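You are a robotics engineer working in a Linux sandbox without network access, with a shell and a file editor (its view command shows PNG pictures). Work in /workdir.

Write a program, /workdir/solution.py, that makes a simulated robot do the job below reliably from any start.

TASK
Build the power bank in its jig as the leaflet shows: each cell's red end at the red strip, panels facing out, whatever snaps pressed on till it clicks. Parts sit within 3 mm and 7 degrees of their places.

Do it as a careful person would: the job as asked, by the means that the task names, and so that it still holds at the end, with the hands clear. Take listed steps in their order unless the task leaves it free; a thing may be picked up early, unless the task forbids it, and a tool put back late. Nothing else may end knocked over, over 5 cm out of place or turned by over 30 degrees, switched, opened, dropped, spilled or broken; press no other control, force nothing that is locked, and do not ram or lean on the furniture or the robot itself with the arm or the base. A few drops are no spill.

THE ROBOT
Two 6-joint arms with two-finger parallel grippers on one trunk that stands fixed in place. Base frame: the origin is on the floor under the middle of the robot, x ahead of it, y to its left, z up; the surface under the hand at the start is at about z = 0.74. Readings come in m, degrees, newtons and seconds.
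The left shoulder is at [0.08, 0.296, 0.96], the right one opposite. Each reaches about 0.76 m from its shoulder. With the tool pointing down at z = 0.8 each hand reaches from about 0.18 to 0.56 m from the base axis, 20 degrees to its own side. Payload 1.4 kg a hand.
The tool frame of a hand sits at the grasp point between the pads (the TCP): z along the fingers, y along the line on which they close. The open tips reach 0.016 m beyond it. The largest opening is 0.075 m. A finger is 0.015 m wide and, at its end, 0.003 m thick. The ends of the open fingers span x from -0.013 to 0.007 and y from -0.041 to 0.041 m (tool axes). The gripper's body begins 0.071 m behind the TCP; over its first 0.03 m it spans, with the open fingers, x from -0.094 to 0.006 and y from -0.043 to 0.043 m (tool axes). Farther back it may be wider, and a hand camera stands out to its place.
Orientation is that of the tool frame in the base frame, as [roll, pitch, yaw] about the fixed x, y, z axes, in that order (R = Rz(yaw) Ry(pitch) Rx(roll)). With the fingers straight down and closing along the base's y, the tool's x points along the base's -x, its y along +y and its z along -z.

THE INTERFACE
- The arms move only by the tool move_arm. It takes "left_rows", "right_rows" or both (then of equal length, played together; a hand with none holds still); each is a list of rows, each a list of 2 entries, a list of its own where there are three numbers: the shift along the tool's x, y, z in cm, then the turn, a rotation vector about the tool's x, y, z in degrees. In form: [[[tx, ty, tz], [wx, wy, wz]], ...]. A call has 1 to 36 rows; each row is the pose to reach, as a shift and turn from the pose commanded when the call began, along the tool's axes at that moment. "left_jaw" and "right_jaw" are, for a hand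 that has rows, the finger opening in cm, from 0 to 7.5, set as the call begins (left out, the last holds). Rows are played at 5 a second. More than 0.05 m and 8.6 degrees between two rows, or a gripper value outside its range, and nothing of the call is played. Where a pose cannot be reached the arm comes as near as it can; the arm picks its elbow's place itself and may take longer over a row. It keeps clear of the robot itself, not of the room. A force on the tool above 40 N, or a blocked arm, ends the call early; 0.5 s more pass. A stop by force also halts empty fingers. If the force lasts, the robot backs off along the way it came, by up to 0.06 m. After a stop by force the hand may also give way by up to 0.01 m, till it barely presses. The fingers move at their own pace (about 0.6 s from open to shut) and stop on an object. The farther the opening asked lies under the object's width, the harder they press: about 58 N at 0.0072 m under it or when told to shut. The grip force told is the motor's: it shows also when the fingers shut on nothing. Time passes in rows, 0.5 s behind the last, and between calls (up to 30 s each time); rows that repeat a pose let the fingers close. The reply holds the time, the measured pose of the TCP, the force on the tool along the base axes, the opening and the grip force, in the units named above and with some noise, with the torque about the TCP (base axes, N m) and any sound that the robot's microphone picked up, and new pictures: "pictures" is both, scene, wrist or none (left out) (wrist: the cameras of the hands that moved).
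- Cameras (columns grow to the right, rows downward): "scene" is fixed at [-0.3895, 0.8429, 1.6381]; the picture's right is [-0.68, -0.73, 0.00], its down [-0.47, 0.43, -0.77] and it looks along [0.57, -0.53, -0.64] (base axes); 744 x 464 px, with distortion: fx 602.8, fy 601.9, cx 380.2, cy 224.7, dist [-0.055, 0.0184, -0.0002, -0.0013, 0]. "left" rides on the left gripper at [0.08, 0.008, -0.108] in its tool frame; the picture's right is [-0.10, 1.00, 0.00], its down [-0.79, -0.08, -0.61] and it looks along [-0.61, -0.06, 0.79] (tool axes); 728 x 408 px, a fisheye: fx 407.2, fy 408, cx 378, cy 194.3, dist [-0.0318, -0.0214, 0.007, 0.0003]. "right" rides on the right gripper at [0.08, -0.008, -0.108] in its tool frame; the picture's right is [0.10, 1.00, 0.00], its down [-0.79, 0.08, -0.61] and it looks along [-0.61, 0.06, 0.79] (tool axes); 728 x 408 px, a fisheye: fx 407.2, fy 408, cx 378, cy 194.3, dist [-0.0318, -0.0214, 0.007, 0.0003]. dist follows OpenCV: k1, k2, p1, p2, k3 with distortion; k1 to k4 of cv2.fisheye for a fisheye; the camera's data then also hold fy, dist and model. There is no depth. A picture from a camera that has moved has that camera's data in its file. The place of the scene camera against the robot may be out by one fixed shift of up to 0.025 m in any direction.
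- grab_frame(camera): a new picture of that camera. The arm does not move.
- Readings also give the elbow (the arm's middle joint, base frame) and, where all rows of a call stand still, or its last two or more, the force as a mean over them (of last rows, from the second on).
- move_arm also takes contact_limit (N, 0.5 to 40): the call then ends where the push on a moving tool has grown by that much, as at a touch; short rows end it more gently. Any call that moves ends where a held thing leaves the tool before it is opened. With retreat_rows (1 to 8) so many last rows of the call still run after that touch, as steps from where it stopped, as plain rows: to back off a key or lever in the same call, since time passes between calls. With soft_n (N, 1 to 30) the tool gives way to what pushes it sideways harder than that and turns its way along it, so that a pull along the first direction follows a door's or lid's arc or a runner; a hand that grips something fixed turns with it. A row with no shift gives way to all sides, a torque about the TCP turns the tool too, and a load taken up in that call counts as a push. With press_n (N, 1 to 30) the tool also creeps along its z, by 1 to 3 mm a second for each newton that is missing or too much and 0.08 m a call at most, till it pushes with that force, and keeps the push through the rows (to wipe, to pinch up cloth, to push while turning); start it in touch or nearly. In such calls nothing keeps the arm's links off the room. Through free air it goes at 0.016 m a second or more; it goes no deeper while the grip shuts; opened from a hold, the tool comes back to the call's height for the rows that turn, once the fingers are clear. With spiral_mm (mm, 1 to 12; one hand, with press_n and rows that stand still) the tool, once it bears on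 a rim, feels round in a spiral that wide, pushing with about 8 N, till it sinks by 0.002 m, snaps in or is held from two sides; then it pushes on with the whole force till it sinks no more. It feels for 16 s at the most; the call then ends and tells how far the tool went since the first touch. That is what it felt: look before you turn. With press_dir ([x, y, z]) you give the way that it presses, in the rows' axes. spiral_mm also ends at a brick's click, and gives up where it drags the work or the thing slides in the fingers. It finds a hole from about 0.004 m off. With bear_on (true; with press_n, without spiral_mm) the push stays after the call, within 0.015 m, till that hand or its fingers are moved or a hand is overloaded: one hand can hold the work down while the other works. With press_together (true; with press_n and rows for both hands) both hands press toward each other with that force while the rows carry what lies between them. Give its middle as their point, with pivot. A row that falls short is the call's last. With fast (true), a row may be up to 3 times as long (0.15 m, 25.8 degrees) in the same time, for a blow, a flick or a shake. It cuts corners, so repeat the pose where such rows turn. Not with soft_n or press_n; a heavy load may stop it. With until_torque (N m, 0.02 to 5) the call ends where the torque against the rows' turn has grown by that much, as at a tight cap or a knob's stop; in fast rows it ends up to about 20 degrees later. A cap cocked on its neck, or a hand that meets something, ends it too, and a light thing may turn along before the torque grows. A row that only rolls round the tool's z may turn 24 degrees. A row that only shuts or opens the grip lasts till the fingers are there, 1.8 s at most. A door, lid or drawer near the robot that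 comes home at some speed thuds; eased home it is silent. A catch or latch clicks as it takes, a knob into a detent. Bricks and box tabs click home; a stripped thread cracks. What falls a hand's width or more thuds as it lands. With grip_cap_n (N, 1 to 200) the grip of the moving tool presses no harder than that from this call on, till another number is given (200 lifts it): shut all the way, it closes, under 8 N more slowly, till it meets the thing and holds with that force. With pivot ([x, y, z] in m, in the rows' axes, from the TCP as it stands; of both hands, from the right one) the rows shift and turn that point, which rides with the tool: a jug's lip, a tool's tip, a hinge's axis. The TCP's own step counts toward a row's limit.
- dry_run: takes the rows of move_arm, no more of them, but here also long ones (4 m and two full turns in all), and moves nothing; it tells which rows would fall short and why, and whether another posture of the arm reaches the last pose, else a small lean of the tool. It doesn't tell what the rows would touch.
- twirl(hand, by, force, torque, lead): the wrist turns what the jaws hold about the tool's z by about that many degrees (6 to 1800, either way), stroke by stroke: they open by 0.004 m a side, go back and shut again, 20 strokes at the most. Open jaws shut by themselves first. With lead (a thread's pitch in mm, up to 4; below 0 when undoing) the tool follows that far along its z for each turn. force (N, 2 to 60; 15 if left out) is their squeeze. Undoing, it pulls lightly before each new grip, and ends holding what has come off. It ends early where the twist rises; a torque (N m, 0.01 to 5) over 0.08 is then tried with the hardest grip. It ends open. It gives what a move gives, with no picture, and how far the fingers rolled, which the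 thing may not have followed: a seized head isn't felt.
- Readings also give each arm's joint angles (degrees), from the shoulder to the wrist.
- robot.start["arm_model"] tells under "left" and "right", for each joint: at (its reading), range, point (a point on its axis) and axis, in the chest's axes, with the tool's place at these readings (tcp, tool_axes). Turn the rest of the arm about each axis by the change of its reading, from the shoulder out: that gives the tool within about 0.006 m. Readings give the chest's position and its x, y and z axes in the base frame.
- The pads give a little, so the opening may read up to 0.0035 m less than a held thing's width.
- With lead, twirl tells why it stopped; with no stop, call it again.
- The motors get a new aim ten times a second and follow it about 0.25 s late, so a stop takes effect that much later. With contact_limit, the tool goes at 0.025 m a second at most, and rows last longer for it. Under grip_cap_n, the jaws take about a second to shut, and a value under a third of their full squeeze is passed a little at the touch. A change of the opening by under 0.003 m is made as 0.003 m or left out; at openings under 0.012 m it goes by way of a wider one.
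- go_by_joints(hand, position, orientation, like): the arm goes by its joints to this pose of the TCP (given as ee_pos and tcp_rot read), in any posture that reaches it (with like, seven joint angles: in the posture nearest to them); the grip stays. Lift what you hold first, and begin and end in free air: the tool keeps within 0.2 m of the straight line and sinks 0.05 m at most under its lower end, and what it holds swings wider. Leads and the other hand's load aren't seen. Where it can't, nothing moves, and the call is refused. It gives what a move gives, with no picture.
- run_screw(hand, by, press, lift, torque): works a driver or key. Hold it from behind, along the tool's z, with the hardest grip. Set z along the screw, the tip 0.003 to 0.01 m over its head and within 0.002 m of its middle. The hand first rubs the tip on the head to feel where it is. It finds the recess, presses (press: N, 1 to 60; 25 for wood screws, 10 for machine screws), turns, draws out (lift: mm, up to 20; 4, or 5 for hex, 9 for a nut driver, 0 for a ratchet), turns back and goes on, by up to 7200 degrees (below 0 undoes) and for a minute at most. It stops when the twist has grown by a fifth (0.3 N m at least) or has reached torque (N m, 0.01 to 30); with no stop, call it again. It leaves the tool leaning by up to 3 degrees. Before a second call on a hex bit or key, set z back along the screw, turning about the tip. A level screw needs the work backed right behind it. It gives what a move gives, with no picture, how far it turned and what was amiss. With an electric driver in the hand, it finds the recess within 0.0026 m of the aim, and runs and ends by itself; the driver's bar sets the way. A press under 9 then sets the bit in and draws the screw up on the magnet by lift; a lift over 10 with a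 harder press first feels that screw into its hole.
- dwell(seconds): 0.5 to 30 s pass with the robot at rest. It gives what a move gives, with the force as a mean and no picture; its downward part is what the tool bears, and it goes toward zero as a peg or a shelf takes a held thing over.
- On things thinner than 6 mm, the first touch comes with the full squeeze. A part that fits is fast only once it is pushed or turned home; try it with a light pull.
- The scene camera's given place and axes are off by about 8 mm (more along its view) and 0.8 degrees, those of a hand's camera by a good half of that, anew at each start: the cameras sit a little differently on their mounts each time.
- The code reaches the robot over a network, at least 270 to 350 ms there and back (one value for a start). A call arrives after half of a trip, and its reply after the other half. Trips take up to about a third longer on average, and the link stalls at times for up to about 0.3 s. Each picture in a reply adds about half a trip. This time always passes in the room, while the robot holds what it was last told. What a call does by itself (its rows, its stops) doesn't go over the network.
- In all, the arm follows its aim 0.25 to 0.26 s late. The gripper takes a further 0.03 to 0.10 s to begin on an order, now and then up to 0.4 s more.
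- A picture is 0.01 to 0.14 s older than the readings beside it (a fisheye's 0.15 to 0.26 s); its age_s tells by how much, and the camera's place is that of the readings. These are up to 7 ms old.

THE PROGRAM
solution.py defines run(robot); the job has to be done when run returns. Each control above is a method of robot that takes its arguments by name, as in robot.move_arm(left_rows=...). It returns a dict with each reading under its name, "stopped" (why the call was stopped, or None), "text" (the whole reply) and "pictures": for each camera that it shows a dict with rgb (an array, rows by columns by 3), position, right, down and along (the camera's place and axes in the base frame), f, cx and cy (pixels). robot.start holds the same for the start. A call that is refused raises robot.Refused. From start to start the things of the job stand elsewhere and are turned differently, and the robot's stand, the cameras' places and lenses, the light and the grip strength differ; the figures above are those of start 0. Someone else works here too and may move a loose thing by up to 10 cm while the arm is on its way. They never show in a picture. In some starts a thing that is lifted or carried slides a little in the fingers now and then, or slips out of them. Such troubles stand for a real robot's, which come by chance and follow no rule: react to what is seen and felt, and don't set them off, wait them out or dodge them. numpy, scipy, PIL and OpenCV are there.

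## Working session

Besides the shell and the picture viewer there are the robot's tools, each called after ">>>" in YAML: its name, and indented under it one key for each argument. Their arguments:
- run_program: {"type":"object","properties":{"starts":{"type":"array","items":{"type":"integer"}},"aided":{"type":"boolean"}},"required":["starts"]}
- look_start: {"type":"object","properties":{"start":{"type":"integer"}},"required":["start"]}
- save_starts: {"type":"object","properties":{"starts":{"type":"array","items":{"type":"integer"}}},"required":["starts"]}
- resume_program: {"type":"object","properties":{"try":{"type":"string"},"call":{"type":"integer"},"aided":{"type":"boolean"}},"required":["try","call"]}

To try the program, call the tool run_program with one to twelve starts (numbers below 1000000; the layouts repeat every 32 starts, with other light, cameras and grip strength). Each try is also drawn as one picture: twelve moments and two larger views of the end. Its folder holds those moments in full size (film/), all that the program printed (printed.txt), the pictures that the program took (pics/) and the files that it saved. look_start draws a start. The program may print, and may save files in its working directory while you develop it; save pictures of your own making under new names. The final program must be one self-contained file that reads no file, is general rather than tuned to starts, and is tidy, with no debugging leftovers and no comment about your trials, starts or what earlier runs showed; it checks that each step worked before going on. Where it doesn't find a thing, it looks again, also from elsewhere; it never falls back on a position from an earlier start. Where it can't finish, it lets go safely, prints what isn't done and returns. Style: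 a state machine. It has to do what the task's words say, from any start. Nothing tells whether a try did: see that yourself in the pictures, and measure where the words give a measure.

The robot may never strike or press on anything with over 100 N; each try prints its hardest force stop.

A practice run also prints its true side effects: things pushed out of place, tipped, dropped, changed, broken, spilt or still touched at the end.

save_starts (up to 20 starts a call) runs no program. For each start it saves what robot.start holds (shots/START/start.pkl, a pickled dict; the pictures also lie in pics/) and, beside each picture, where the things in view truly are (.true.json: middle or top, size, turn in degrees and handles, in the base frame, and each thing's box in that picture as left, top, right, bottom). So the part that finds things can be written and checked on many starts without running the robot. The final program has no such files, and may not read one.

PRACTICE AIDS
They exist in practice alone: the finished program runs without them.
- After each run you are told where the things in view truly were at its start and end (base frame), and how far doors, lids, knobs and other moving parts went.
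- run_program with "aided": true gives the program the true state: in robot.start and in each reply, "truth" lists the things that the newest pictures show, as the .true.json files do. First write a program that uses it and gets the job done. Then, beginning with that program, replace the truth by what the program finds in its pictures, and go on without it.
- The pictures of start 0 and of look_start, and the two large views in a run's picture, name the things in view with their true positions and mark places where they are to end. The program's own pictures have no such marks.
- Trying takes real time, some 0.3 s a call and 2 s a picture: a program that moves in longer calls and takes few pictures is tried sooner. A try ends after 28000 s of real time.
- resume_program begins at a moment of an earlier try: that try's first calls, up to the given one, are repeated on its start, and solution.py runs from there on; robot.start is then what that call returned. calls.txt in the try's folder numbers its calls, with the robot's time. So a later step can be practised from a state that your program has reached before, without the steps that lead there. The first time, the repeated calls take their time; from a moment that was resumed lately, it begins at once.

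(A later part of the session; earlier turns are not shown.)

```bash
cd /workdir && cat src/h_find.py src/i_scene.py
```

```text
# ---------------------------------------------------------------- finding things by their colour

HUES = ["other", "green", "blue", "red", "yellow", "orange", "pale", "black"]
HUE_OF = {GREEN: "green", DARK_GREEN: "green", BLUE: "blue", RED: "red", YELLOW: "yellow", ORANGE: "orange",
          WHITE: "pale", GREY: "pale", FLOOR: "pale", METAL: "pale", LAMP_RIM: "pale", BLACK: "black", SCREEN: "black"}
WORK_AREA = np.array([(0.13, -0.68), (1.2, 0.76)])


def chroma(rgb):
    logs = np.log(rgb.astype(np.float32) + 4)
    return np.stack([logs[..., 0] - logs[..., 1], logs[..., 1] - logs[..., 2], logs.mean(-1)], -1)


def wood_colour(views):
    """The table's colour as this camera shows it: the white balance for all its pictures."""
    values = np.vstack([chroma(view.rgb[::4, ::4])[view.hidden[::4, ::4] == 0] for view in views])
    return np.median(values[(abs(values[:, 0] - 0.33) < 0.22) & (abs(values[:, 1] - 0.52) < 0.28)], 0)


def hue_map(view):
    if view.hues is None:
        u, v, light = np.moveaxis(chroma(cv2.GaussianBlur(view.rgb, (0, 0), 0.7)) - view.arm.wood, -1, 0)
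        tests = [(u < -0.55) & (v > -0.17), (u < -0.35) & (v < -0.6) & (light > -1.3), u > 0.62, (v > 0.55) & (u < 0.08),
                 (v > 0.35) & (u > 0.22), (u < -0.09) & (v < -0.16) & (light > -0.9), (light < -0.9) & (u < 0.08) & (v < 0.05)]
        view.hues = np.select(tests, range(1, len(HUES))).astype(np.uint8)
    return view.hues


def hues_of(colours):
    hues = np.zeros(len(colours), np.uint8)
    for colour, hue in HUE_OF.items():
        hues[(colours == colour).all(1)] = HUES.index(hue)
    return hues


def hues_at(view, pixels):
    u, v = np.round(pixels[..., 0]).astype(int), np.round(pixels[..., 1]).astype(int)
    return hue_map(view)[v.clip(0, view.height - 1), u.clip(0, view.width - 1)]


def on_level(view, pixels, height):
    camera = view.camera
    rays = view.rays(pixels.astype(float)) @ camera[:3, :3].T
    return camera[:3, 3] + rays * ((height - camera[2, 3]) / np.minimum(rays[:, 2], -0.05))[:, None]


def hull_mask(view, shape, T, margin):
    """The pixels within a margin of the outline of a shape at the pose T in the camera."""
    mask = np.zeros_like(view.hidden)
    seen = apply(T, shape.points)
    pixels = view.project(seen[seen[:, 2] > 0.02])
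    if len(pixels):
        cv2.fillConvexPoly(mask, cv2.convexHull(np.round(pixels).astype(np.int32)), 1)
        mask = cv2.dilate(mask, np.ones((2 * int(margin * view.focal[0] / norm(T[:3, 3]) + 3) + 1,) * 2, np.uint8))
    return mask > 0


def stains(view, hue, taken, height, least, most=1.0):
    """Table points of each patch of that hue that is not taken and whose area lies between the limits."""
    mask = (hue_map(view) == HUES.index(hue)) & (view.hidden == 0) & ~taken
    _, labels, stats, _ = cv2.connectedComponentsWithStats(cv2.dilate(mask.astype(np.uint8), np.ones((5, 5), np.uint8)))
    for label in np.flatnonzero(stats[1:, cv2.CC_STAT_AREA] > 70) + 1:
        points = on_level(view, np.argwhere(mask & (labels == label))[:, ::-1], height)
        middle = np.median(points, 0)
        range_ = norm(middle - view.camera[:3, 3])
        inside = (middle[:2] > WORK_AREA[0]).all() and (middle[:2] < WORK_AREA[1]).all()
        if inside and range_ < 0.7 and least < len(points) * (range_ / view.focal[0]) ** 2 < most:
            yield points


def stencil(shape, rest):
    """Points on the top of a resting shape with their hues, and points round it."""
    corners = apply(rest, shape.points)
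    low, high = corners.min(0), corners.max(0)
    draws = np.random.default_rng(0).uniform(low, high, (300, 3))
    eye, turned = 10 * Z, inv(rest)
    rays = unit(draws * [1, 1, 0] - eye)
    depth, colour, _ = shape.cast(apply(turned, eye), rays @ rest[:3, :3])
    hues = hues_of(colour)
    chosen = np.flatnonzero(np.isfinite(depth) & (hues > 0))[:60]
    tops = eye + rays[chosen] * (depth[chosen, None] + min(3 * MM, (high - low).min() / 2))
    around = unit(np.random.default_rng(1).normal(size=(30, 2)))
    around = around / np.abs(around).max(1, keepdims=True) * (high[:2] + 7 * MM)
    return tops, hues[chosen], np.c_[around, np.zeros(30)]


def best_placing(view, shape, hue, rest, height, points, taken):
    """The place and turn in which a resting shape best covers a patch of colour."""
    tops, hues, around = stencil(shape, rest)
    probes = np.vstack([tops, around])
    rng, to_camera = np.random.default_rng(0), inv(view.camera)
    main = np.linalg.eigh(np.cov(points[:, :2].T))[1][:, 1]
    yaws = np.r_[rng.uniform(0, 2 * np.pi, 600), np.arctan2(main[1], main[0]) + rng.integers(0, 4, 300) * np.pi / 2]
    anchors = tops[rng.integers(0, len(tops), len(yaws))]
    turned = (anchors[:, 0] + 1j * anchors[:, 1]) * np.exp(1j * yaws)
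    trials = np.c_[points[rng.integers(0, len(points), len(yaws)), :2] - np.c_[turned.real, turned.imag], yaws]
    for step in (6, 4, 2.5, 1.5, 1):
        flat = (probes[:, 0] + 1j * probes[:, 1]) * np.exp(1j * trials[:, 2:]) + trials[:, :1] + 1j * trials[:, 1:2]
        pixels = view.project(apply(to_camera, np.stack(np.broadcast_arrays(flat.real, flat.imag, probes[:, 2] + height), -1)))
        found, shown = hues_at(view, pixels), view.shows(pixels)
        u, v = np.round(pixels).astype(int).transpose(2, 0, 1)
        shown &= ~taken[v.clip(0, view.height - 1), u.clip(0, view.width - 1)]
        n = len(tops)
        votes = (np.where(found[:, :n] == hues, 1, -0.5) * shown[:, :n]).mean(1)
        votes -= 0.5 * ((found[:, n:] == HUES.index(hue)) & shown[:, n:]).mean(1)
        best = trials[np.argsort(-votes)[:30]]
        sizes = step * MM * np.array([1, 1, 1 / np.abs(tops[:, :2]).max()])
        trials = np.vstack([best, np.repeat(best, 10, 0) + rng.normal(size=(300, 3)) * sizes])
    return pose(rot(Z * best[0, 2]), (*best[0, :2], height)) @ rest


def painted(view, shape, T, pixels):
    """The hue that a shape at the pose T in the camera gives each pixel, and its distance there."""
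    depth, colour, _ = shape.cast(inv(T)[:3, 3], view.rays(pixels) @ T[:3, :3])
    return hues_of(colour), depth


def pixels_over(view, shape, T, margin=0):
    corners = view.project(apply(T, shape.points))
    return np.random.default_rng(0).uniform(corners.min(0) - margin, corners.max(0) + margin, (2000, 2))


def likeness(view, shape, T, others=()):
    """How well the picture's colours agree with a shape at the pose T in the camera, and how much of it shows."""
    pixels = pixels_over(view, shape, T, 6)
    hues, depth = painted(view, shape, T, pixels)
    behind = render(others, view.rays(pixels), Z)[0]
    shown = (hues > 0) & view.shows(pixels) & (behind > depth - MM)
    if shown.sum() < 5:
        return 0.0, 0.0
    found = hues_at(view, pixels)
    beside = found[np.isinf(depth) & np.isinf(behind) & view.shows(pixels)]
    clutter = np.isin(beside, [np.bincount(hues[shown]).argmax(), HUES.index("pale")]).sum() / (len(beside) + 20)
    return (found[shown] == hues[shown]).mean() * min(1, 1.25 - clutter) ** 2, shown.sum() / (hues > 0).sum()


def contest(view, kind, T, rival):
    """From 1 to -1: how far the marks on a part speak for its pose T in the camera rather than the rival pose."""
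    pixels = pixels_over(view, kind.shape, T)
    (first, near), (second, far) = painted(view, kind.shape, T, pixels), painted(view, kind.shape, rival, pixels)
    main = HUES.index(kind.hue)
    telling = ((first == main) != (second == main)) & np.isfinite(near + far) & view.shows(pixels)
    votes = (hues_at(view, pixels[telling]) == main) == (first[telling] == main)
    area = np.ptp(pixels, axis=0).prod() / len(pixels)
    return (2 * votes.sum() - len(votes)) / (len(votes) + 60 / area)


CELL_TRAY_HOLDS = [("red strip", 0, 0, 17), ("black strip", 0, -46, 17)]
PART_TRAY_HOLDS = [("bar", 5, 75, 18.3), ("bar", 5, 123, 18.3), ("port panel", -65, 0, 20.3), ("circuit board", 0, 0, 20.7),
                   ("lamp panel", -115, 0, 20.3)]


class Scene:
    """What is known to be on the table."""

    def __init__(self, arms):
        self.survey = Survey(arms)
        self.housing, self.jig, self.leaflet = None, Body(jig_shape(), None), None
        self.trays, self.parts, self.tried = [], [], set()
        self.tray_kinds = [(cell_tray_shape(), CELL_TRAY_HOLDS), (part_tray_shape(), PART_TRAY_HOLDS)]

    def bodies(self, but=None):
        fixed = [self.housing, self.jig] if self.housing else []
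        return [body for body in fixed + self.trays + self.parts if body is not but]

    def around(self, view, body):
        """The other bodies that may cover or back this one in a picture, with their poses in the camera."""
        reach, to_camera = norm(body.shape.bounds[1] - body.shape.bounds[0]) / 2 + 0.04, inv(view.camera)
        return [(other.shape, to_camera @ other.pose) for other in self.bodies(body) if other.pose is not None and other.distance(body.place) < reach]

    def taken(self, view, also=()):
        """The pixels that known parts and the housing account for."""
        mask = np.zeros(view.hidden.shape, bool)
        for body in [self.housing, *self.parts, *also]:
            if body.seat is None:
                mask |= hull_mask(view, body.shape, inv(view.camera) @ body.pose, 2.5 * MM)
        return mask

    def floor(self, point):
        """The height of the table or tray at that point."""
        under = np.r_[point[:2], TABLE_Z + 4 * MM]
        return TABLE_Z + 8 * MM * any(tray.distance(under) < 0 for tray in self.trays)

    def sight(self, view, fixture):
        """Finds a fixed thing in a picture and learns from it; gives its pose in the camera if it shows well."""
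        prior, cov = self.survey.prior(view, fixture)
        if prior[2, 3] < 0.05 or norm(prior[:3, 3]) > 0.58:
            return None
        fit = fit_shape(view, fixture.shape, prior, cov, view.up, self.around(view, fixture))
        if fit.count < 80 or fit.score < 0.47 or fit.cost > 40:
            return None
        self.survey.learn(view, fixture, fit)
        self.refresh()
        return fit

    def refresh(self):
        """Keeps all things where the survey now puts them."""
        self.jig.pose = self.housing.pose
        for part in self.parts:
            if part.seat is not None:
                part.pose = self.housing.pose @ part.seat
            elif part.anchor:
                arm, q, held = part.anchor
                part.pose = arm.pose_at(q) @ held

    def adopt(self, fixture, views, fits):
        """Takes a fixed thing into the survey, from fits (merit, view, fit) and then from the other pictures."""
        fits = sorted(fits, key=lambda entry: -entry[0])
        fixture.pose, used = fits[0][1].camera @ fits[0][2].T, []
        self.survey.add(fixture)
        for merit, view, fit in fits:
            if merit > 0.7 * fits[0][0] and view not in used and self.survey.surprise(view, fixture, fit) < 30:
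                self.survey.learn(view, fixture, fit)
                self.refresh()
                used.append(view)
        for _ in range(2):
            for view in sorted(views, key=lambda view: off_centre(view, fixture.place)):
                if view not in used and self.sight(view, fixture):
                    used.append(view)

    def find_housing(self, views):
        shape, fits = housing_shape(), []
        for view in views:
            nothing = np.zeros(view.hidden.shape, bool)
            for points in stains(view, "pale", nothing, TABLE_Z + 15 * MM, 0.003, 0.04):
                placing = inv(view.camera) @ best_placing(view, shape, "pale", np.eye(4), TABLE_Z, points, nothing)
                for prior in placing, placing @ HALF_TURN:
                    cov = spread([9, 6, 5], [3, 3, 4]) + along_ray(prior, 25)
                    fit = fit_shape(view, shape, prior, cov, view.up, [(self.jig.shape, prior)])
                    fits.append((fit.merit * min(1, fit.count / 400), view, fit))
        if any(merit > 0.45 for merit, _, _ in fits):
            self.housing = Body(shape, None)
            self.adopt(self.housing, views, fits)

    def find_leaflet(self, views):
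        """The leaflet's stand is the large pale thing behind the housing; all behind its foot is kept clear of."""
        frame, feet = self.housing.pose, []
        for view in views:
            pale = (hue_map(view) == HUES.index("pale")) & (view.hidden == 0) & ~self.taken(view)
            pale = cv2.morphologyEx(pale.astype(np.uint8), cv2.MORPH_OPEN, np.ones((3, 25), np.uint8))
            x, y, _ = apply(inv(frame), on_level(view, np.argwhere(pale)[:, ::-1], TABLE_Z)).T
            behind = np.sort(y[(abs(x) < 0.25) & (0.12 < y) & (y < 0.4)])
            if len(behind) > 500:
                feet.append(behind[100])
        if feet:
            lean = shift(y=np.median(feet) - 10 * MM) @ turn(X, -10 * DEG)
            self.leaflet = Body(Shape([(-330, 330, 0, 300, -10, 300, WHITE)], step=50), frame @ lean)

    def find_tray(self, views, shape, holders):
        """Looks for a tray under the parts that stand in its holders: (kind, x, y) in millimetres."""
        fits = []
        for kind, x, y in holders:
            for part in [part for part in self.parts if part.kind is kind and part.seat is None]:
                view = min(views, key=lambda view: off_centre(view, part.place))
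                for twin in kind.twins:
                    level = pose(rot(Z * heading(part.pose @ twin)), (*part.place[:2], TABLE_Z))
                    tray = Body(shape, level @ shift(-x * MM, -y * MM))
                    cov = carried(spread([3, 3, 5], 2), shift(x * MM, y * MM))
                    fit = fit_shape(view, shape, inv(view.camera) @ tray.pose, cov, view.up, self.around(view, tray), 1)
                    fits.append((fit.merit * min(1, fit.count / 200), view, fit))
        best = max(fits, key=lambda entry: entry[0], default=(0,))
        if best[0] > 0.3:
            self.trays.append(Body(shape, None))
            self.adopt(self.trays[-1], views, [best])
            return self.trays[-1]

    def examine(self, view, part, mm=1.0):
        """Fits a loose part to a picture. Gives how well it matched, and how much the picture has to say."""
        prior, others = inv(view.camera) @ part.pose, self.around(view, part)
        if prior[2, 3] < 0.05 or norm(prior[:3, 3]) > 0.65:
            return 0.0, 0.0
        shown = likeness(view, part.shape, prior, others)[1]
        if shown < 0.35:
            return 0.0, 0.0
        fit = fit_shape(view, part.shape, prior, part.cov + view.arm_doubt(prior, mm, 0.3 * mm), view.up, others)
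        match = np.sqrt(max(fit.merit, 0) * likeness(view, part.shape, fit.T, others)[0])
        if match > 0.45:
            part.pose, part.cov = view.camera @ fit.T, 4 * fit.cov + view.arm_doubt(fit.T, 0.5, 0.15)
            part.pin(view.arm, view.q)
        return match, shown * min(1, 0.25 / norm(prior[:3, 3])) ** 2

    def ground(self, part):
        """Brings a part down on the table or tray, unless it clearly rests on something higher."""
        lowest = part.shape.points[(part.shape.points @ part.pose[2, :3]).argmin()]
        point = apply(part.pose, lowest)
        slope = np.r_[part.pose[2, :3], np.zeros(3)]
        gap, variance = point[2] - self.floor(point), slope @ part.cov @ slope + (1.2 * MM) ** 2
        if gap < 2.5 * np.sqrt(variance):
            part.pose = part.pose @ from_twist(-part.cov @ slope * gap / variance)
            part.pin(*part.anchor[:2])

    def candidate(self, view, kind, points, taken):
        """The pose of a part of that kind that best explains a patch of colour."""
        best, best_match = None, 0.0
        for rest in kind.rests:
            height = TABLE_Z + 6 * MM + kind.half_height(rest)
            part = Body(kind.shape, best_placing(view, kind.shape, kind.hue, rest, height, points, taken), kind)
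            part.cov = carried(spread(2, 5 if kind.axle is None else [12, 12, 4]), inv(rest)) + along_ray(inv(view.camera) @ part.pose, 9)
            match = self.examine(view, part)[0]
            if match > best_match:
                best, best_match = part, match
        return best, best_match

    def confirm(self, views, part):
        """Fits a part to the pictures that should show it best; gives how well they bear it out."""
        nearest = sorted(views, key=lambda view: -off_centre(view, part.place))[-4:]
        looks = np.array([self.examine(view, part, 2.5) for view in nearest[-1:] + nearest])[1:]
        if len(part.kind.twins) == 1:
            votes = [contest(view, part.kind, inv(view.camera) @ part.pose, inv(view.camera) @ part.pose @ HALF_TURN)
                     for view, (match, _) in zip(nearest, looks) if match > 0.45]
            if sum(votes) < -0.25:
                part.pose, part.cov = part.pose @ HALF_TURN, carried(part.cov, HALF_TURN)
                part.pin(*part.anchor[:2])
        return looks[:, 0] @ looks[:, 1] / (looks[:, 1].sum() + 0.02)

    def find(self, views, kind, guesses=()):
        """Adds the parts of a kind that are not known yet, as far as the pictures show them."""
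        found = [Body(kind.shape, T, kind, spread(2, 1.5)) for T in guesses]
        merits = [self.confirm(views, part) for part in found]
        for view in views * 2:
            if sum(merit > 0.55 for merit in merits) >= self.missing(kind) + (not guesses):
                break
            taken = self.taken(view, [part for part, merit in zip(found, merits) if merit > 0.45])
            for points in stains(view, kind.hue, taken, TABLE_Z + 12 * MM, kind.area, 60 * kind.area):
                mark = (view, kind, tuple(points.mean(0).round(2)))
                if mark in self.tried or self.leaflet and self.leaflet.distance(np.median(points, 0)) < 0:
                    continue
                self.tried.add(mark)
                part, match = self.candidate(view, kind, points, taken)
                if match > 0.45:
                    found.append(part)
                    merits.append(self.confirm(views, part))
        self.tried.clear()
        for merit, part in sorted(zip(merits, found), key=lambda entry: -entry[0]):
            apart = all(other.distance(part.place) > 0 for other in self.parts)
            if merit > 0.45 and apart and self.missing(kind):
                self.parts.append(part)
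        return list(zip(merits, found))

    def take_stock(self, views, kinds):
        """Finds the parts that are still missing, and the trays that some of them come in."""
        for name in "lid", "bar", "cell", "red strip", "black strip", "port panel":
            if self.missing(kinds[name]):
                self.find(views, kinds[name])
        for shape, holders in self.tray_kinds[:]:
            tray = self.find_tray(views, shape, [(kinds[name], x, y) for name, x, y, _ in holders])
            if tray:
                self.tray_kinds.remove((shape, holders))
                for name, *place in holders:
                    if self.missing(kinds[name]):
                        self.find(views, kinds[name], [tray.pose @ shift(*np.array(place) * MM)])
        for kind in kinds.values():
            if self.missing(kind):
                self.find(views, kind)
        for part in self.parts:
            if part.seat is None:
                self.ground(part)

    def missing(self, kind):
        return len(kind.seats) - sum(part.kind is kind for part in self.parts)


def off_centre(view, point):
    """Smaller for the pictures that show a point nearer and more in their middle."""
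    seen = apply(inv(view.camera), point)
    return norm(seen) * (1 + angle_between(seen, np.array([0, -0.15, 1]))) + (not view.shows(view.project(seen), 30))
```

```bash
cd /workdir && cat src/j_plan.py src/k_rig.py
```

```text
# ---------------------------------------------------------------- choosing a hand and a grasp

def hand_surface():
    """Points on the shut hand in the tool's axes, and the way each moves along y as the hand opens."""
    points, sides = [], []
    for z in np.array([16, 13, 10, 6, 2, -4, -11, -18, -25, -33, -43, -53, -66]) * MM:
        back = np.interp(-z, np.r_[-FINGER_BACK[:, 2], 0.07], np.r_[FINGER_BACK[:, 0], -0.06])
        thickness = np.interp(-z, np.r_[-TIP, -FINGER_OUTER[:, 2]], np.r_[2.6 * MM, FINGER_OUTER[:, 1]])
        for x in np.linspace(back, 6.8 * MM, 4):
            points += [(x, side * y, z) for side in BOTH for y in (0, thickness)]
            sides += [-1, -1, 1, 1]
    body = [(x, y, z) for x in np.linspace(-94, 6, 5) for y in np.linspace(-46, 46, 5) for z in (-71, -101)]
    camera = [(80 + x, y, -108 + z) for x in (-18, 18) for y in (-26, 0, 26) for z in (-25, 8)]
    return np.vstack([points, np.array(body + camera) * MM]), np.r_[sides, np.zeros(len(body + camera))]


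HAND_POINTS, HAND_SIDES = hand_surface()
HAND_CORNERS = HAND_POINTS[ConvexHull(HAND_POINTS[:, ::2]).vertices]
CHEST = Body(Shape([(-200, 135, -420, 420, 880, 975, BLACK)], step=200), np.eye(4))
ROOMY = 8 * MM
LEAST_LEEWAY = 2.5 * DEG
DETOUR = 3.0


def hand_points(T, opening):
    """The hand's surface for one pose or an array of them."""
    local = HAND_POINTS + np.multiply.outer(opening, np.outer(HAND_SIDES / 2, Y))
    return local @ np.swapaxes(T[..., :3, :3], -1, -2) + T[..., None, :3, 3]


def clearance(points, bodies):
    """For each set of points, how near it comes to the table or to any of the bodies, up to ROOMY."""
    gaps = np.minimum(points[..., 2].min(1) - TABLE_Z, ROOMY)
    first, last = points.min((0, 1), initial=np.inf), points.max((0, 1), initial=-np.inf)
    for body in bodies:
        corners = apply(body.pose, body.shape.corners)
        low, high = corners.min(0) - ROOMY, corners.max(0) + ROOMY
        if (last > low).all() and (first < high).all():
            sets, near = np.nonzero(((points > low) & (points < high)).all(2))
            np.minimum.at(gaps, sets, body.distance(points[sets, near]))
    return gaps


def reach_costs(arm, T):
    room = arm.leeway(T)
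    return np.where(room > LEAST_LEEWAY, np.maximum(0, 1 - room / (14 * DEG)) ** 2, np.inf)


def crowding(arm, T, openings, bodies, least, costs=0.0):
    """The cost of each pose of the hand for its nearness to the joints' limits and to other things."""
    costs = costs + reach_costs(arm, T)
    usable = np.flatnonzero(np.isfinite(costs))
    gaps = clearance(hand_points(T[usable], openings[usable]), [*bodies, CHEST])
    costs[usable] += np.where(gaps > least, (np.maximum(0, least + 4 * MM - gaps) / (3 * MM)) ** 2, np.inf)
    return costs


def rolled(T, angle):
    """Tool poses leant sideways about their pads."""
    pads, axes = T[:, :3, 3] + T[:, :3, :3] @ PAD, unit(np.cross(T[:, :3, 1], Z))
    R, leant = Rotation.from_rotvec(axes * angle).as_matrix(), T.copy()
    leant[:, :3, :3] = R @ T[:, :3, :3]
    leant[:, :3, 3] = pads - leant[:, :3, :3] @ PAD
    return leant


def pick_costs(arm, kind, T, bodies, wanted):
    """For each wanted grasp of a part lying at T: the least cost, and the tool's pose and opening that give it."""
    grasps, part = kind.grasps, Body(kind.shape, T)
    costs, poses, openings = np.full(len(wanted), np.inf), grasps.poses.copy(), grasps.widths.copy()
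    for roll in sorted(np.arange(-kind.roll, kind.roll + 1, 5), key=abs):
        for (play, price), stance in product(((14 * MM, 0), (8 * MM, 0.4), (4 * MM, 1.5)), kind.stances(T)):
            straight, price = stance @ grasps.poses, price + (roll / 18) ** 2
            chosen = np.flatnonzero(wanted & (straight[:, 2, 2] < -0.55) & (costs > price))
            tool, opening = rolled(straight[chosen], roll * DEG), grasps.widths[chosen] + play
            cost = crowding(arm, tool, opening, [*bodies, part], 0.3 * MM, price)
            cost += reach_costs(arm, shift(z=25 * MM) @ tool)
            better = cost < costs[chosen]
            costs[chosen[better]], poses[chosen[better]] = cost[better], tool[better]
            openings[chosen[better]] = opening[better]
    return costs + grasps.costs, poses, openings


def put_costs(arm, grasps, widths, goal, bodies, drop):
    """For each grasp, the cost of bringing the part to the goal and letting it go a little above it."""
    tool = shift(z=drop) @ goal @ grasps
    steep = np.where(tool[:, 2, 2] < -0.55, (1 + tool[:, 2, 2]) * 3, np.inf)
    return crowding(arm, tool, widths + 1 * MM, bodies, -0.6 * MM, steep) + reach_costs(arm, shift(z=25 * MM) @ tool)


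def eased(T):
    """Tool poses, turned back about their pads where they lean a little more than the table allows."""
    pitch = np.arctan2(-T[..., 2, 0], -T[..., 2, 2]).ravel()
    back = np.clip(pitch - pitch.clip(-32 * DEG, 38 * DEG), -15 * DEG, 15 * DEG)
    turns = np.tile(np.eye(4), (len(back), 1, 1))
    turns[:, :3, :3] = Rotation.from_rotvec(np.outer(back, Y)).as_matrix()
    return T @ shift(*PAD) @ turns.reshape(T.shape) @ shift(*-PAD)


def table_costs(arm, T):
    """A rough cost of tool poses that take a part from the bare table."""
    lowest = (T[..., 2, :3] @ HAND_CORNERS.T).min(-1) + T[..., 2, 3]
    usable = (lowest > TABLE_Z + 0.5 * MM) & (T[..., 2, 2] < -0.55) & (abs(T[..., 2, 1]) < 0.1)
    return np.where(usable, reach_costs(arm, T), np.inf)


class Carry:
    """One pick and put: by which arm, with which grasp, and where the part is to go."""

    def __init__(self, cost=np.inf, arm=None, index=0, pick=None, opening=0.0, goal=None, final=True):
        self.cost, self.arm, self.index, self.pick, self.opening = cost, arm, index, pick, opening
        self.goal, self.final = goal, final


def cheapest(carries):
    return min(carries, key=lambda carry: carry.cost, default=Carry())


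class Planner:
    """Finds the easiest way to bring a part to its seat, by way of the table where one grasp won't do."""

    def __init__(self, scene, part, seat):
        self.scene, self.part, self.kind, self.arms = scene, part, part.kind, scene.survey.arms
        self.bodies = scene.bodies(part) + [scene.leaflet] * bool(scene.leaflet)
        self.goals = [scene.housing.pose @ seat @ twin for twin in self.kind.twins]
        self.seating = {arm: self.costs_to(arm, self.goals, self.kind.drop) for arm in self.arms}

    def costs_to(self, arm, goals, drop):
        grasps = self.kind.grasps
        return np.array([put_costs(arm, grasps.poses, grasps.widths, goal, self.bodies, drop) for goal in goals])

    def picks(self, arm, T, wanted):
        return pick_costs(arm, self.kind, T, self.bodies, wanted)

    def direct(self, T, arms):
        """The best carry from the pose T straight to the seat."""
        carries = []
        for arm in arms:
            picks, poses, openings = self.picks(arm, T, np.isfinite(self.seating[arm]).any(0))
            costs = self.seating[arm] + picks
            goal, index = np.unravel_index(costs.argmin(), costs.shape)
            carries.append(Carry(costs.min(), arm, index, poses[index], openings[index], self.goals[goal]))
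        return cheapest(carries)

    def free_spots(self, count=8):
        """Places on the bare table, spread out and with as much room round them as there is."""
        spots = np.array([(x, y, TABLE_Z + 4 * MM) for x in np.arange(0.22, 0.56, 0.015) for y in np.arange(-0.5, 0.56, 0.015)])
        room = np.min([body.distance(spots) for body in self.bodies], 0) - norm(self.kind.shape.bounds[1, :2])
        merits, chosen = np.minimum(room, 0.05) - 0.03 * abs(spots[:, 1]) - 0.05 * abs(spots[:, 0] - 0.33), []
        merits[room < 0] -= 0.02
        for _ in range(count):
            chosen.append(spots[merits.argmax()])
            merits[np.linalg.norm(spots - chosen[-1], axis=1) < 0.07] = -np.inf
        return chosen

    def stopovers(self):
        """Poses in which the part could rest on the table."""
        kind, poses = self.kind, []
        for x, y, _ in self.free_spots():
            for rest, yaw in product(kind.rests if kind.stands else (), np.arange(0, 360, 20) * DEG):
                T = pose(rot(Z * yaw), (x, y, TABLE_Z + kind.half_height(rest))) @ rest
                if min(body.distance(apply(T, kind.shape.points[::3])).min() for body in self.bodies) > 8 * MM:
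                    poses.append(T)
        return np.array(poses)

    def detour(self, T, arms):
        """The best carry to a place on the table from which the seat can be reached."""
        grasps, stops = self.kind.grasps, self.stopovers()
        if not len(stops):
            return Carry()
        takes = stops[:, None] @ grasps.poses
        puts = eased(takes)
        take = {arm: table_costs(arm, takes) + grasps.costs for arm in self.arms}
        put = {arm: table_costs(arm, puts) for arm in self.arms}
        onward = {arm: self.seating[arm].min(0) for arm in self.arms}
        for _ in range(2):
            worth = np.min([(take[arm] + onward[arm]).min(1) for arm in self.arms], 0)[:, None] + DETOUR
            onward = {arm: np.minimum(onward[arm], (put[arm] + worth).min(0)) for arm in self.arms}
        carries = []
        for arm in arms:
            picks, poses, openings = self.picks(arm, T, np.isfinite(put[arm] + worth).any(0))
            costs = put[arm] + worth + picks
            stop, index = np.unravel_index(np.argsort(costs, None)[:600], costs.shape)
            costs = crowding(arm, puts[stop, index], grasps.widths[index] + 8 * MM, self.bodies, 0, costs[stop, index])
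            stop, index = stop[costs.argmin()], index[costs.argmin()]
            goal = puts[stop, index] @ inv(grasps.poses[index])
            goal[2, 3] = TABLE_Z + self.kind.half_height(goal)
            carries.append(Carry(costs.min(), arm, index, poses[index], openings[index], goal, False))
        return cheapest(carries)

    def plan(self, T, arms):
        carry = self.direct(T, arms)
        return carry if carry.cost < DETOUR + 1 else cheapest([carry, self.detour(T, arms)])


# ---------------------------------------------------------------- moving the arms

WIDE = 0.075
DITHER = 0.7 * np.array([0.3, 1, -1, 0.8, 0.4, 0.6]) * DEG


class Halted(Exception):
    """A move ended early."""


def between(A, B, count):
    """Poses along the straight way from A to B, ending with B."""
    turning = rotvec(A[:3, :3].T @ B[:3, :3])
    return [pose(A[:3, :3] @ rot(turning * s), A[:3, 3] + s * (B[:3, 3] - A[:3, 3])) for s in np.arange(1, count + 1) / count]


def strides(A, B, step):
    """How many rows the way from A to B takes."""
    twist = to_twist(inv(A) @ B)
    return int(max(norm(twist[:3]) / step, norm(twist[3:]) / (7 * DEG))) + 1


class Rig:
    """The robot's controls, in terms of paths of joint angles."""

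    def __init__(self, robot):
        self.robot, self.arms, self.clicks = robot, [Arm(hand, robot.start) for hand in SIDE], 0

    def call(self, control, **arguments):
        reply = getattr(self.robot, control)(**arguments)
        for arm in self.arms:
            arm.read(reply)
        self.clicks += "click" in reply["text"]
        return reply

    def jump(self, arm, q):
        """Goes by the joints; afterwards the commanded pose is known exactly."""
        T = arm.base @ chain(q)[0]
        angles = Rotation.from_matrix(T[:3, :3]).as_euler("xyz", degrees=True)
        reply = self.call("go_by_joints", hand=arm.hand, position=T[:3, 3].tolist(), orientation=angles.tolist(),
                          like=(np.insert(q, 2, 0) / DEG).tolist())
        arm.aim = q
        return reply

    def play(self, arm, path, jaw=None, look=False):
        """Moves through the joint angles of a path; with look, gives the hand's picture at its end."""
        steps = [arm.aim]
        for q in np.clip(path, JOINT_LOW, JOINT_HIGH):
            count = max(strides(chain(steps[-1])[0], chain(q)[0], 0.04), int(np.abs(q - steps[-1]).max() / (10 * DEG)) + 1)
            steps += list(np.linspace(steps[-1], q, count + 1)[1:])
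        options = {}
        if jaw is not None:
            arm.jaw = options[arm.hand + "_jaw"] = min(max(jaw, 0.0), WIDE)
            options[arm.hand + "_jaw"] *= 100
        for first in range(1, len(steps), 36):
            origin, part = inv(chain(arm.aim)[0]), steps[first:first + 36]
            twists = [to_twist(origin @ chain(q)[0]) for q in part]
            options[arm.hand + "_rows"] = [[(t[:3] * 100).tolist(), (t[3:] / DEG).tolist()] for t in twists]
            reply = self.call("move_arm", pictures="wrist" if look and first + 36 >= len(steps) else "none", **options)
            options, arm.aim = {}, part[-1]
            if reply["stopped"] or any("out of reach" in key for key in reply):
                self.jump(arm, arm.q.clip(JOINT_LOW, JOINT_HIGH))
                raise Halted(reply["stopped"] or "a pose is out of reach")
        return View(arm, reply["pictures"][arm.hand]).mask_fingers() if look else None

    def look(self, arm):
        return self.play(arm, [arm.aim], look=True)

    def grip(self, arm, jaw):
        self.play(arm, [arm.aim], jaw)

    def line(self, arm, T, step=0.02):
        """The path straight from the commanded pose to T."""
        start = arm.pose_at(arm.aim)
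        return [arm.joints_for(A) for A in between(start, T, strides(start, T, step))]

    def raised(self, arm, q, floor):
        """Joint angles at which the hand and what it holds are lifted clear of the floor."""
        T = arm.pose_at(q)
        lowest = hand_points(T, arm.opening)[:, 2].min()
        if arm.holding:
            lowest = min(lowest, apply(T @ inv(arm.grasp), arm.holding.shape.corners)[:, 2].min())
        return arm.joints_for(shift(z=floor - lowest) @ T).clip(JOINT_LOW, JOINT_HIGH) if lowest < floor else q

    def route(self, arm, T, floor):
        """The path that rises clear of the floor, crosses over by the joints and comes down to T."""
        end = arm.joints_for(T)
        up, over = self.raised(arm, arm.aim, floor), self.raised(arm, end, floor)
        across = np.linspace(up, over, strides(chain(up)[0], chain(over)[0], 0.03) + 1)[1:]
        down = between(arm.pose_at(over), T, strides(arm.pose_at(over), T, 0.015))
        return (self.line(arm, arm.pose_at(up)) + [self.raised(arm, q, floor) for q in across] +
                [arm.joints_for(A) for A in down])

    @staticmethod
    def shaken(path, calm=2):
        """A path with a small to and fro of the joints laid over it, which eases their friction."""
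        return [q + DITHER * (-1) ** i for i, q in enumerate(path)] + [path[-1]] * calm

    def settle(self, arm, T, points, tolerance, step=2 * MM, tries=5):
        """Goes straight to T and corrects for friction till the points (in the tool's axes) are where they should be."""
        goal = arm.joints_for(T)
        path = self.line(arm, arm.pose_at(goal + arm.bias), step)
        for _ in range(tries):
            self.play(arm, self.shaken(path + [goal + arm.bias] * 3, 1))
            miss = apply(arm.pose, points) - apply(T, points)
            if (np.abs(miss) * [1, 1, 0.4]).max() < tolerance:
                break
            arm.bias, path = (arm.bias + goal - arm.q).clip(-1.2 * DEG, 1.2 * DEG), []
        return miss

    def push(self, arm, point, force, rest):
        """Pushes with a point of the hand, slowly up to that force and back; gives the pose that it got to."""
        strain = arm.torques(rest, force, point) / STIFFNESS
        self.play(arm, [rest + strain * s for s in np.r_[np.linspace(0.15, 1, 8), 1]])
        return arm.pose
```

```bash
cd /workdir && cat src/m_job.py tail.py trace.py build.py
```

```text
# ---------------------------------------------------------------- the job

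# Where each hand looks from: x, distance from the middle line, z, turn outward, lean, opening.
LOOKOUTS = [(0.27, 0.39, 0.97, 24, -5, WIDE), (0.24, 0.26, 0.95, -10, -20, 0.045), (0.36, 0.18, 0.97, -10, -3, 0),
            (0.44, 0.18, 0.93, -3, 25, 0), (0.40, 0.50, 0.95, -20, 8, 0)]


def lookout(arm, x, y, z, yaw, pitch, _=0):
    return pose(pointing(yaw * arm.side, pitch), (x, y * arm.side, z))


def parking(arm):
    return lookout(arm, 0.22, 0.52, 0.97, 35, 0)


class Job:
    """The state machine: each state is a method that gives the next one."""

    def __init__(self, robot):
        self.rig, self.kinds = Rig(robot), kinds_in_order()
        self.scene = Scene(self.rig.arms)
        self.todo = [(kind, seat) for kind in self.kinds.values() for seat in kind.seats]
        self.active = self.part = self.carry = self.seat = None

    def run(self, state):
        while state:
            try:
                state = state()
            except Halted as reason:
                print("stopped:", reason)
                return

    @property
    def arm(self):
        return self.carry.arm

    @property
    def floor(self):
        return max(apply(body.pose, body.shape.corners)[:, 2].max() for body in self.scene.bodies()
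                   if not any(body is arm.holding for arm in self.rig.arms)) + 15 * MM

    def travel(self, arm, T, jaw=None, look=False):
        if self.active not in (None, arm):
            self.rig.play(self.active, self.rig.route(self.active, parking(self.active), self.floor + 0.03))
        self.active, arm.bias = arm, np.zeros(6)
        path = self.rig.route(arm, T, self.floor)
        return self.rig.play(arm, path[:-1] + self.rig.shaken(path[-1:] * 4), jaw, look)

    def overview(self):
        rig, views = self.rig, []
        for arm in sorted(rig.arms, key=lambda arm: -abs(arm.pose[1, 3])):
            rig.jump(arm, arm.joints_for(parking(arm)))
        for arm in rig.arms:
            own = [rig.play(arm, rig.line(arm, lookout(arm, *spot), 0.035) + [arm.joints_for(lookout(arm, *spot))] * 2,
                            spot[5], True) for spot in LOOKOUTS]
            rig.play(arm, rig.line(arm, parking(arm), 0.035))
            for view in own:
                view.hidden[:] = 0
            arm.mount = find_mount(arm.hand, [(view, view.opening) for view in own[:2]])[0]
            arm.wood = wood_colour([view.mask_fingers() for view in own])
            views += own
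        self.scene.find_housing(views)
        self.scene.find_leaflet(views)
        self.scene.take_stock(views, self.kinds)
        return self.choose

    def choose(self):
        if not self.todo:
            return self.finish
        kind, self.seat = self.todo[0]
        options = []
        for part in self.scene.parts:
            if part.kind is kind and part.seat is None:
                planner = Planner(self.scene, part, self.seat)
                options.append((planner.direct(part.pose, self.rig.arms), planner))
        if not options:
            print("missing", kind.name)
            self.todo.pop(0)
            return self.choose
        if min(carry.cost for carry, _ in options) > DETOUR + 1:
            options = [(planner.plan(planner.part.pose, self.rig.arms), planner) for _, planner in options]
        self.carry, planner = min(options, key=lambda option: option[0].cost)
        self.part = planner.part
        if not np.isfinite(self.carry.cost):
            print("no way to take", kind.name)
            self.todo.pop(0)
            return self.choose
        return self.inspect

    def hover(self, T, height):
        """A pose from which the hand comes straight down on T, or along its fingers where it leans sideways."""
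        way = unit(Z - T[2, 1] * T[:3, 1])
        return shift(*way * height) @ T

    def sight_fixtures(self, view):
        return {fixture: self.scene.sight(view, fixture) for fixture in self.scene.survey.fixtures
                if fixture.distance(self.arm.pose[:3, 3]) < 0.12}

    def inspect(self):
        arm, part, scene = self.arm, self.part, self.scene
        for _ in range(3):
            planned = self.carry.pick
            view = self.travel(arm, self.hover(planned, 45 * MM), WIDE, True)
            self.sight_fixtures(view)
            match = scene.examine(view, part, 2)[0]
            scene.ground(part)
            for other in scene.parts:
                if other is not part and other.seat is None and other.distance(part.place) < 0.05:
                    scene.examine(view, other, 2)
            self.carry = Planner(scene, part, self.seat).plan(part.pose, [arm])
            moved = to_twist(inv(planned) @ self.carry.pick)
            if norm(moved[:3]) < 0.02 and norm(moved[3:]) < 16 * DEG:
                break
        return self.take

    def take(self):
        rig, arm, part, carry = self.rig, self.arm, self.part, self.carry
        grasps = part.kind.grasps
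        above = self.hover(carry.pick, 24 * MM)
        rig.play(arm, [arm.aim] * 2 + rig.line(arm, above, 0.01), carry.opening)
        rig.settle(arm, carry.pick, PAD[None], 0.8 * MM, 3 * MM, 3)
        miss = to_twist(inv(carry.pick) @ arm.pose)
        rig.grip(arm, 0)
        arm.holding, part.anchor = part, None
        arm.grasp = grasps.poses[carry.index] @ from_twist(miss * [1, 0, 1, 0, 1, 0])
        arm.grasp_cov = carried(spread([2, 0.5, 1.2], [0.7, 1.5, 0.7]), arm.grasp)
        rig.play(arm, rig.line(arm, self.hover(arm.pose, 24 * MM), 4 * MM))
        return self.bring if carry.final else self.put_down

    def put_down(self):
        rig, arm, part = self.rig, self.arm, self.part
        tool = self.carry.goal @ arm.grasp
        self.travel(arm, shift(z=15 * MM) @ tool)
        rig.settle(arm, shift(z=-1 * MM) @ tool, PAD[None], 1.5 * MM, tries=1)
        part.pose, part.cov = arm.pose @ inv(arm.grasp), spread(2, 4)
        part.pin(arm, arm.q)
        self.release(8 * MM)
        return self.choose

    def release(self, play):
        rig, arm = self.rig, self.arm
        rig.grip(arm, self.part.kind.grasps.widths[self.carry.index] + play)
        arm.holding = None
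        rig.play(arm, rig.line(arm, shift(z=22 * MM) @ arm.pose, 5 * MM))

    def measure(self, view):
        """Fits the housing and the held part to one picture; gives the housing's pose as this arm meets it."""
        arm, part, scene = self.arm, self.part, self.scene
        part.pose = arm.pose @ inv(arm.grasp)
        housing = scene.sight(view, scene.housing)
        part.pose = arm.pose @ inv(arm.grasp)
        fit = fit_shape(view, part.shape, inv(arm.grasp @ arm.mount), arm.grasp_cov, view.up, scene.around(view, part))
        if fit.score > 0.35:
            arm.grasp = inv(arm.mount @ fit.T)
        return view.camera @ housing.T if housing else scene.housing.pose

    def bring(self):
        rig, arm, part, kind = self.rig, self.arm, self.part, self.part.kind
        goal = inv(self.scene.housing.pose) @ self.carry.goal
        frame = self.measure(self.travel(arm, shift(z=kind.entry + 14 * MM) @ self.carry.goal @ arm.grasp, look=True))
        for height in kind.entry + 5 * MM, kind.entry + 2.5 * MM:
            points = apply(inv(arm.grasp), part.shape.corners)
            rig.settle(arm, frame @ shift(z=height) @ goal @ arm.grasp, points, 0.3 * MM)
            frame = self.measure(rig.look(arm))
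        self.frame, self.goal = frame, goal
        return self.insert

    def error(self):
        return to_twist(inv(self.frame @ self.seat) @ self.arm.pose @ inv(self.arm.grasp) @ inv(self.goal) @ self.seat)

    def insert(self):
        rig, arm, part, kind = self.rig, self.arm, self.part, self.part.kind
        points = apply(inv(arm.grasp), part.shape.corners)
        rig.settle(arm, self.frame @ shift(z=kind.entry + 1.5 * MM) @ self.goal @ arm.grasp, points, 0.25 * MM)
        rig.settle(arm, self.frame @ shift(z=kind.drop - 1 * MM) @ self.goal @ arm.grasp, points, 1, 1 * MM, 1)
        self.frame = self.measure(rig.look(arm))
        self.release(3.5 * MM)
        part.seat = self.seat
        self.scene.refresh()
        self.todo.pop(0)
        return self.press

    def press(self):
        rig, arm, kind = self.rig, self.arm, self.part.kind
        for spot in kind.presses:
            point = apply(self.frame @ self.seat, spot)
            options = np.array([pose(pointing(yaw, pitch)) for yaw in range(-90, 91, 30) for pitch in range(0, 36, 5)])
            tips = np.array([HAND_POINTS[(HAND_POINTS @ T[2, :3]).argmin()] * [1, 0, 1] for T in options])
            options[:, :3, 3] = point - np.einsum("nij,nj->ni", options[:, :3, :3], tips)
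            costs = reach_costs(arm, options) + 5 * (1 + options[:, 2, 2]) + 0.2 * abs(options[:, 1, 0])
            T = options[costs.argmin()]
            self.travel(arm, shift(z=10 * MM) @ T, 0)
            rig.settle(arm, shift(z=0 * MM) @ T, PAD[None], 1, tries=1)
            rest = arm.q
            for force in 12, 30:
                rig.push(arm, point, -force * Z, rest)
            rig.play(arm, list(np.linspace(arm.aim, arm.q, 5)) + rig.line(arm, shift(z=25 * MM) @ T)[-1:])
        return self.check

    def check(self):
        arm = self.arm
        view = self.travel(arm, shift(z=50 * MM) @ self.frame @ self.goal @ arm.grasp, WIDE, True)
        return self.choose

    def finish(self):
        if self.active:
            self.rig.play(self.active, self.rig.route(self.active, parking(self.active), self.floor + 0.03))


def run(robot):
    job = Job(robot)
    job.run(job.overview)


# ================= development shim
import pickle as _pk, time as _time, os as _os, io as _io, sys as _sys
np.set_printoptions(precision=3, suppress=True, linewidth=170)
_U=np.r_[[1e3]*3,[1/DEG]*3]
_KNOWN=('ee_pos','tcp_rot','contact_force','ft_torque','width','gripper_force','joint angles','elbow','mean force','chest','joints allow','stops so far')
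_TN={'lid':'power bank lid','bar':'yellow cell bar','cell':'green cell','red strip':'red contact strip','black strip':'black contact strip','port panel':'orange port panel','circuit board':'green circuit board','lamp panel':'white lamp panel','display':'charge display','button':'red lamp button'}
class _Dev:
    n=0; log=None; lines=[]; truth=[]; job=None; last=None
def _say(*a):
    _Dev.lines.append(f'[{_Dev.n}] '+' '.join(map(str,a)))
    with open('trace.txt','a') as f: f.write(_Dev.lines[-1]+'\n')
def _v(x,d=1): return ' '.join(f'{v:.{d}f}' for v in np.ravel(x))
class _Robot:
    def __init__(s,robot): s._r=robot; s.start=robot.start; s.Refused=robot.Refused; _Dev.log=[]
    def __getattr__(s,name):
        def f(**k):
            r=getattr(s._r,name)(**k); _Dev.n+=1; _Dev.last=r
            _Dev.log.append((name,k,{**r,'pictures':{c:{a:b for a,b in p.items() if a!='rgb'} for c,p in (r.get('pictures') or {}).items()}}))
            if r.get('truth'): _Dev.truth=r['truth']
            x=[l for l in r['text'].split('\n') if not l.startswith('t:') and not any(w in l.split(':')[0] for w in _KNOWN) and 'picture' not in l and l.strip()]
            if x: _say('   !!',' / '.join(x)[:300])
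            return r
        return f
class _P(_pk.Pickler):
    def persistent_id(s,o):
        if isinstance(o,_Robot): return ('robot',)
        if isinstance(o,Kind): return ('kind',o.name)
        if isinstance(o,type) and globals().get(o.__name__) is o and o.__module__==Job.__module__: return ('cls',o.__name__)
        if isinstance(o,View): return ('none',)
    def reducer_override(s,o):
        if type(o).__module__==Job.__module__ and not isinstance(o,type) and not callable(o): return (_os.path.basename.__call__ and __import__('copyreg').__newobj__ and __import__('copyreg')._reconstructor,(type(o),object,None),o.__dict__)
        return NotImplemented
class _UP(_pk.Unpickler):
    def persistent_load(s,p):
        return s.robot if p[0]=='robot' else s.kinds[p[1]] if p[0]=='kind' else globals()[p[1]] if p[0]=='cls' else None
def _dump(job,state):
    _os.makedirs('st',exist_ok=True)
    with open(f'st/{_Dev.n:04d}_{state}.pkl','wb') as f: _P(f).dump(job)
def _load(path,robot=None):
    u=_UP(open(path,'rb')); u.robot=robot; u.kinds=kinds_in_order(); return u.load()
def _true(part):
    c=[t for t in _Dev.truth if t['name']==_TN[part.kind.name]]
    if not c: return ''
    t=min(c,key=lambda t:norm(part.place-t['centre']))
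    return f"true {_v(np.array(t['centre'])*1e3,0)} y{t['yaw']:.0f} t{t['tilt']} (est {_v(part.place*1e3)})"
def _wrap(cls,name,after):
    old=getattr(cls,name,None)
    if old is None: return
    def new(self,*a,**k):
        r=old(self,*a,**k); after(self,r,*a,**k); return r
    new.__name__=name; setattr(cls,name,new)
def _state(name):
    old=getattr(Job,name)
    def new(self):
        _dump(self,name); t=_time.process_time(); r=old(self); _report(self,name,r,_time.process_time()-t); return r
    new.__name__=name; setattr(Job,name,new)
#TRACE
def run(robot):
    rb=_Robot(robot)
    try:
        if _RESUME:
            job=_load(_RESUME,rb); _Dev.n=int(_os.path.basename(_RESUME)[:4]); state=getattr(job,_os.path.basename(_RESUME)[5:-4])
        else:
            job=Job(rb); state=job.overview
        _Dev.job=job; _setup(job); job.run(state)
    finally:
        _pk.dump(_Dev.log,open('log.pkl','wb'))
def _report(job,name,nxt,dt):
    c=job.carry
    if name=='overview': _say('overview',_v(job.scene.housing.place*1e3),'trays',len(job.scene.trays),'missing',[k.name for k in job.kinds.values() if job.scene.missing(k)],f'{dt:.0f}s')
    elif name in('choose','inspect') and c and c.arm and nxt and nxt.__name__!='finish':
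        G=job.part.kind.grasps.poses[c.index]
        _say(name.upper() if name=='choose' else name,job.part.kind.name,c.arm.hand,f'cost {c.cost:.1f}','final' if c.final else 'DETOUR','roll',round(np.arcsin(c.pick[2,1])/DEG),'pitch',round(np.arcsin(-c.pick[2,0])/DEG),'at',_v(G[:3,3]*1e3,0),'open',_v(c.opening*1e3),_true(job.part) if name=='inspect' else '',f'{dt:.0f}s')
    elif name in('check',): _say(name,_true(job.part))
_wrap(Rig,'settle',lambda s,r,arm,T,*a,**k:_say('  settle max',_v(np.abs(r).max(0)*1e3),'mean',_v(r.mean(0)*1e3)))
_wrap(Rig,'grip',lambda s,r,arm,jaw:_say('  grip',_v(jaw*1e3),'->',_v(arm.opening*1e3),'F',_Dev.last[arm.hand+'_gripper_force']))
_wrap(Rig,'push',lambda s,r,arm,point,force,rest:_say('  push',_v(force),'moved',_v((r[:3,3]-arm.pose_at(rest)[:3,3])*1e3),'F',_Dev.last[arm.hand+'_contact_force']))
_wrap(Scene,'examine',lambda s,r,view,part,mm=1:_Dev.job.part is part and _say('  examine',_v(r,2)))
_fs=fit_shape
def fit_shape(picture,shape,prior,cov,*a,**k):
    f=_fs(picture,shape,prior,cov,*a,**k); j=_Dev.job
    if j and j.carry and _sys._getframe(1).f_code.co_name in('measure','sight'):
        _say('    fit','housing' if shape is j.scene.housing.shape else 'part' if shape is j.part.shape else 'tray',f'{f.score:.2f} n{f.count} d',_v(to_twist(inv(prior)@f.T)*_U))
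    return f
def _meas(j,frame,view):
    e=to_twist(inv(frame@j.seat)@j.arm.pose@inv(j.arm.grasp)@inv(inv(j.scene.housing.pose)@j.carry.goal)@j.seat)
    _say('  measure err',_v(e*_U),_true(j.part))
_wrap(Job,'measure',_meas)
for _n in 'overview choose inspect take put_down bring insert press check finish'.split(): _state(_n)
def _setup(job):
    if _STOP: job.todo=job.todo[:_STOP]
import sys,glob
a=dict(x.split('=') for x in sys.argv[1:])
s=''.join(open(f).read() for f in sorted(glob.glob('/workdir/src/*.py')))
if 'final' not in a:
    r=a.get('resume'); r=r and glob.glob(f'/workdir/runs/{r}*.pkl')[0]
    s+=open('/workdir/tail.py').read().replace('#TRACE',f"_RESUME={r!r}; _STOP={a.get('stop',0)}\n"+open('/workdir/trace.py').read()+(open(a['extra']).read() if 'extra' in a else ''))
    if r: print(r)
open('/workdir/solution.py','w').write(s); compile(s,'solution.py','exec')
```

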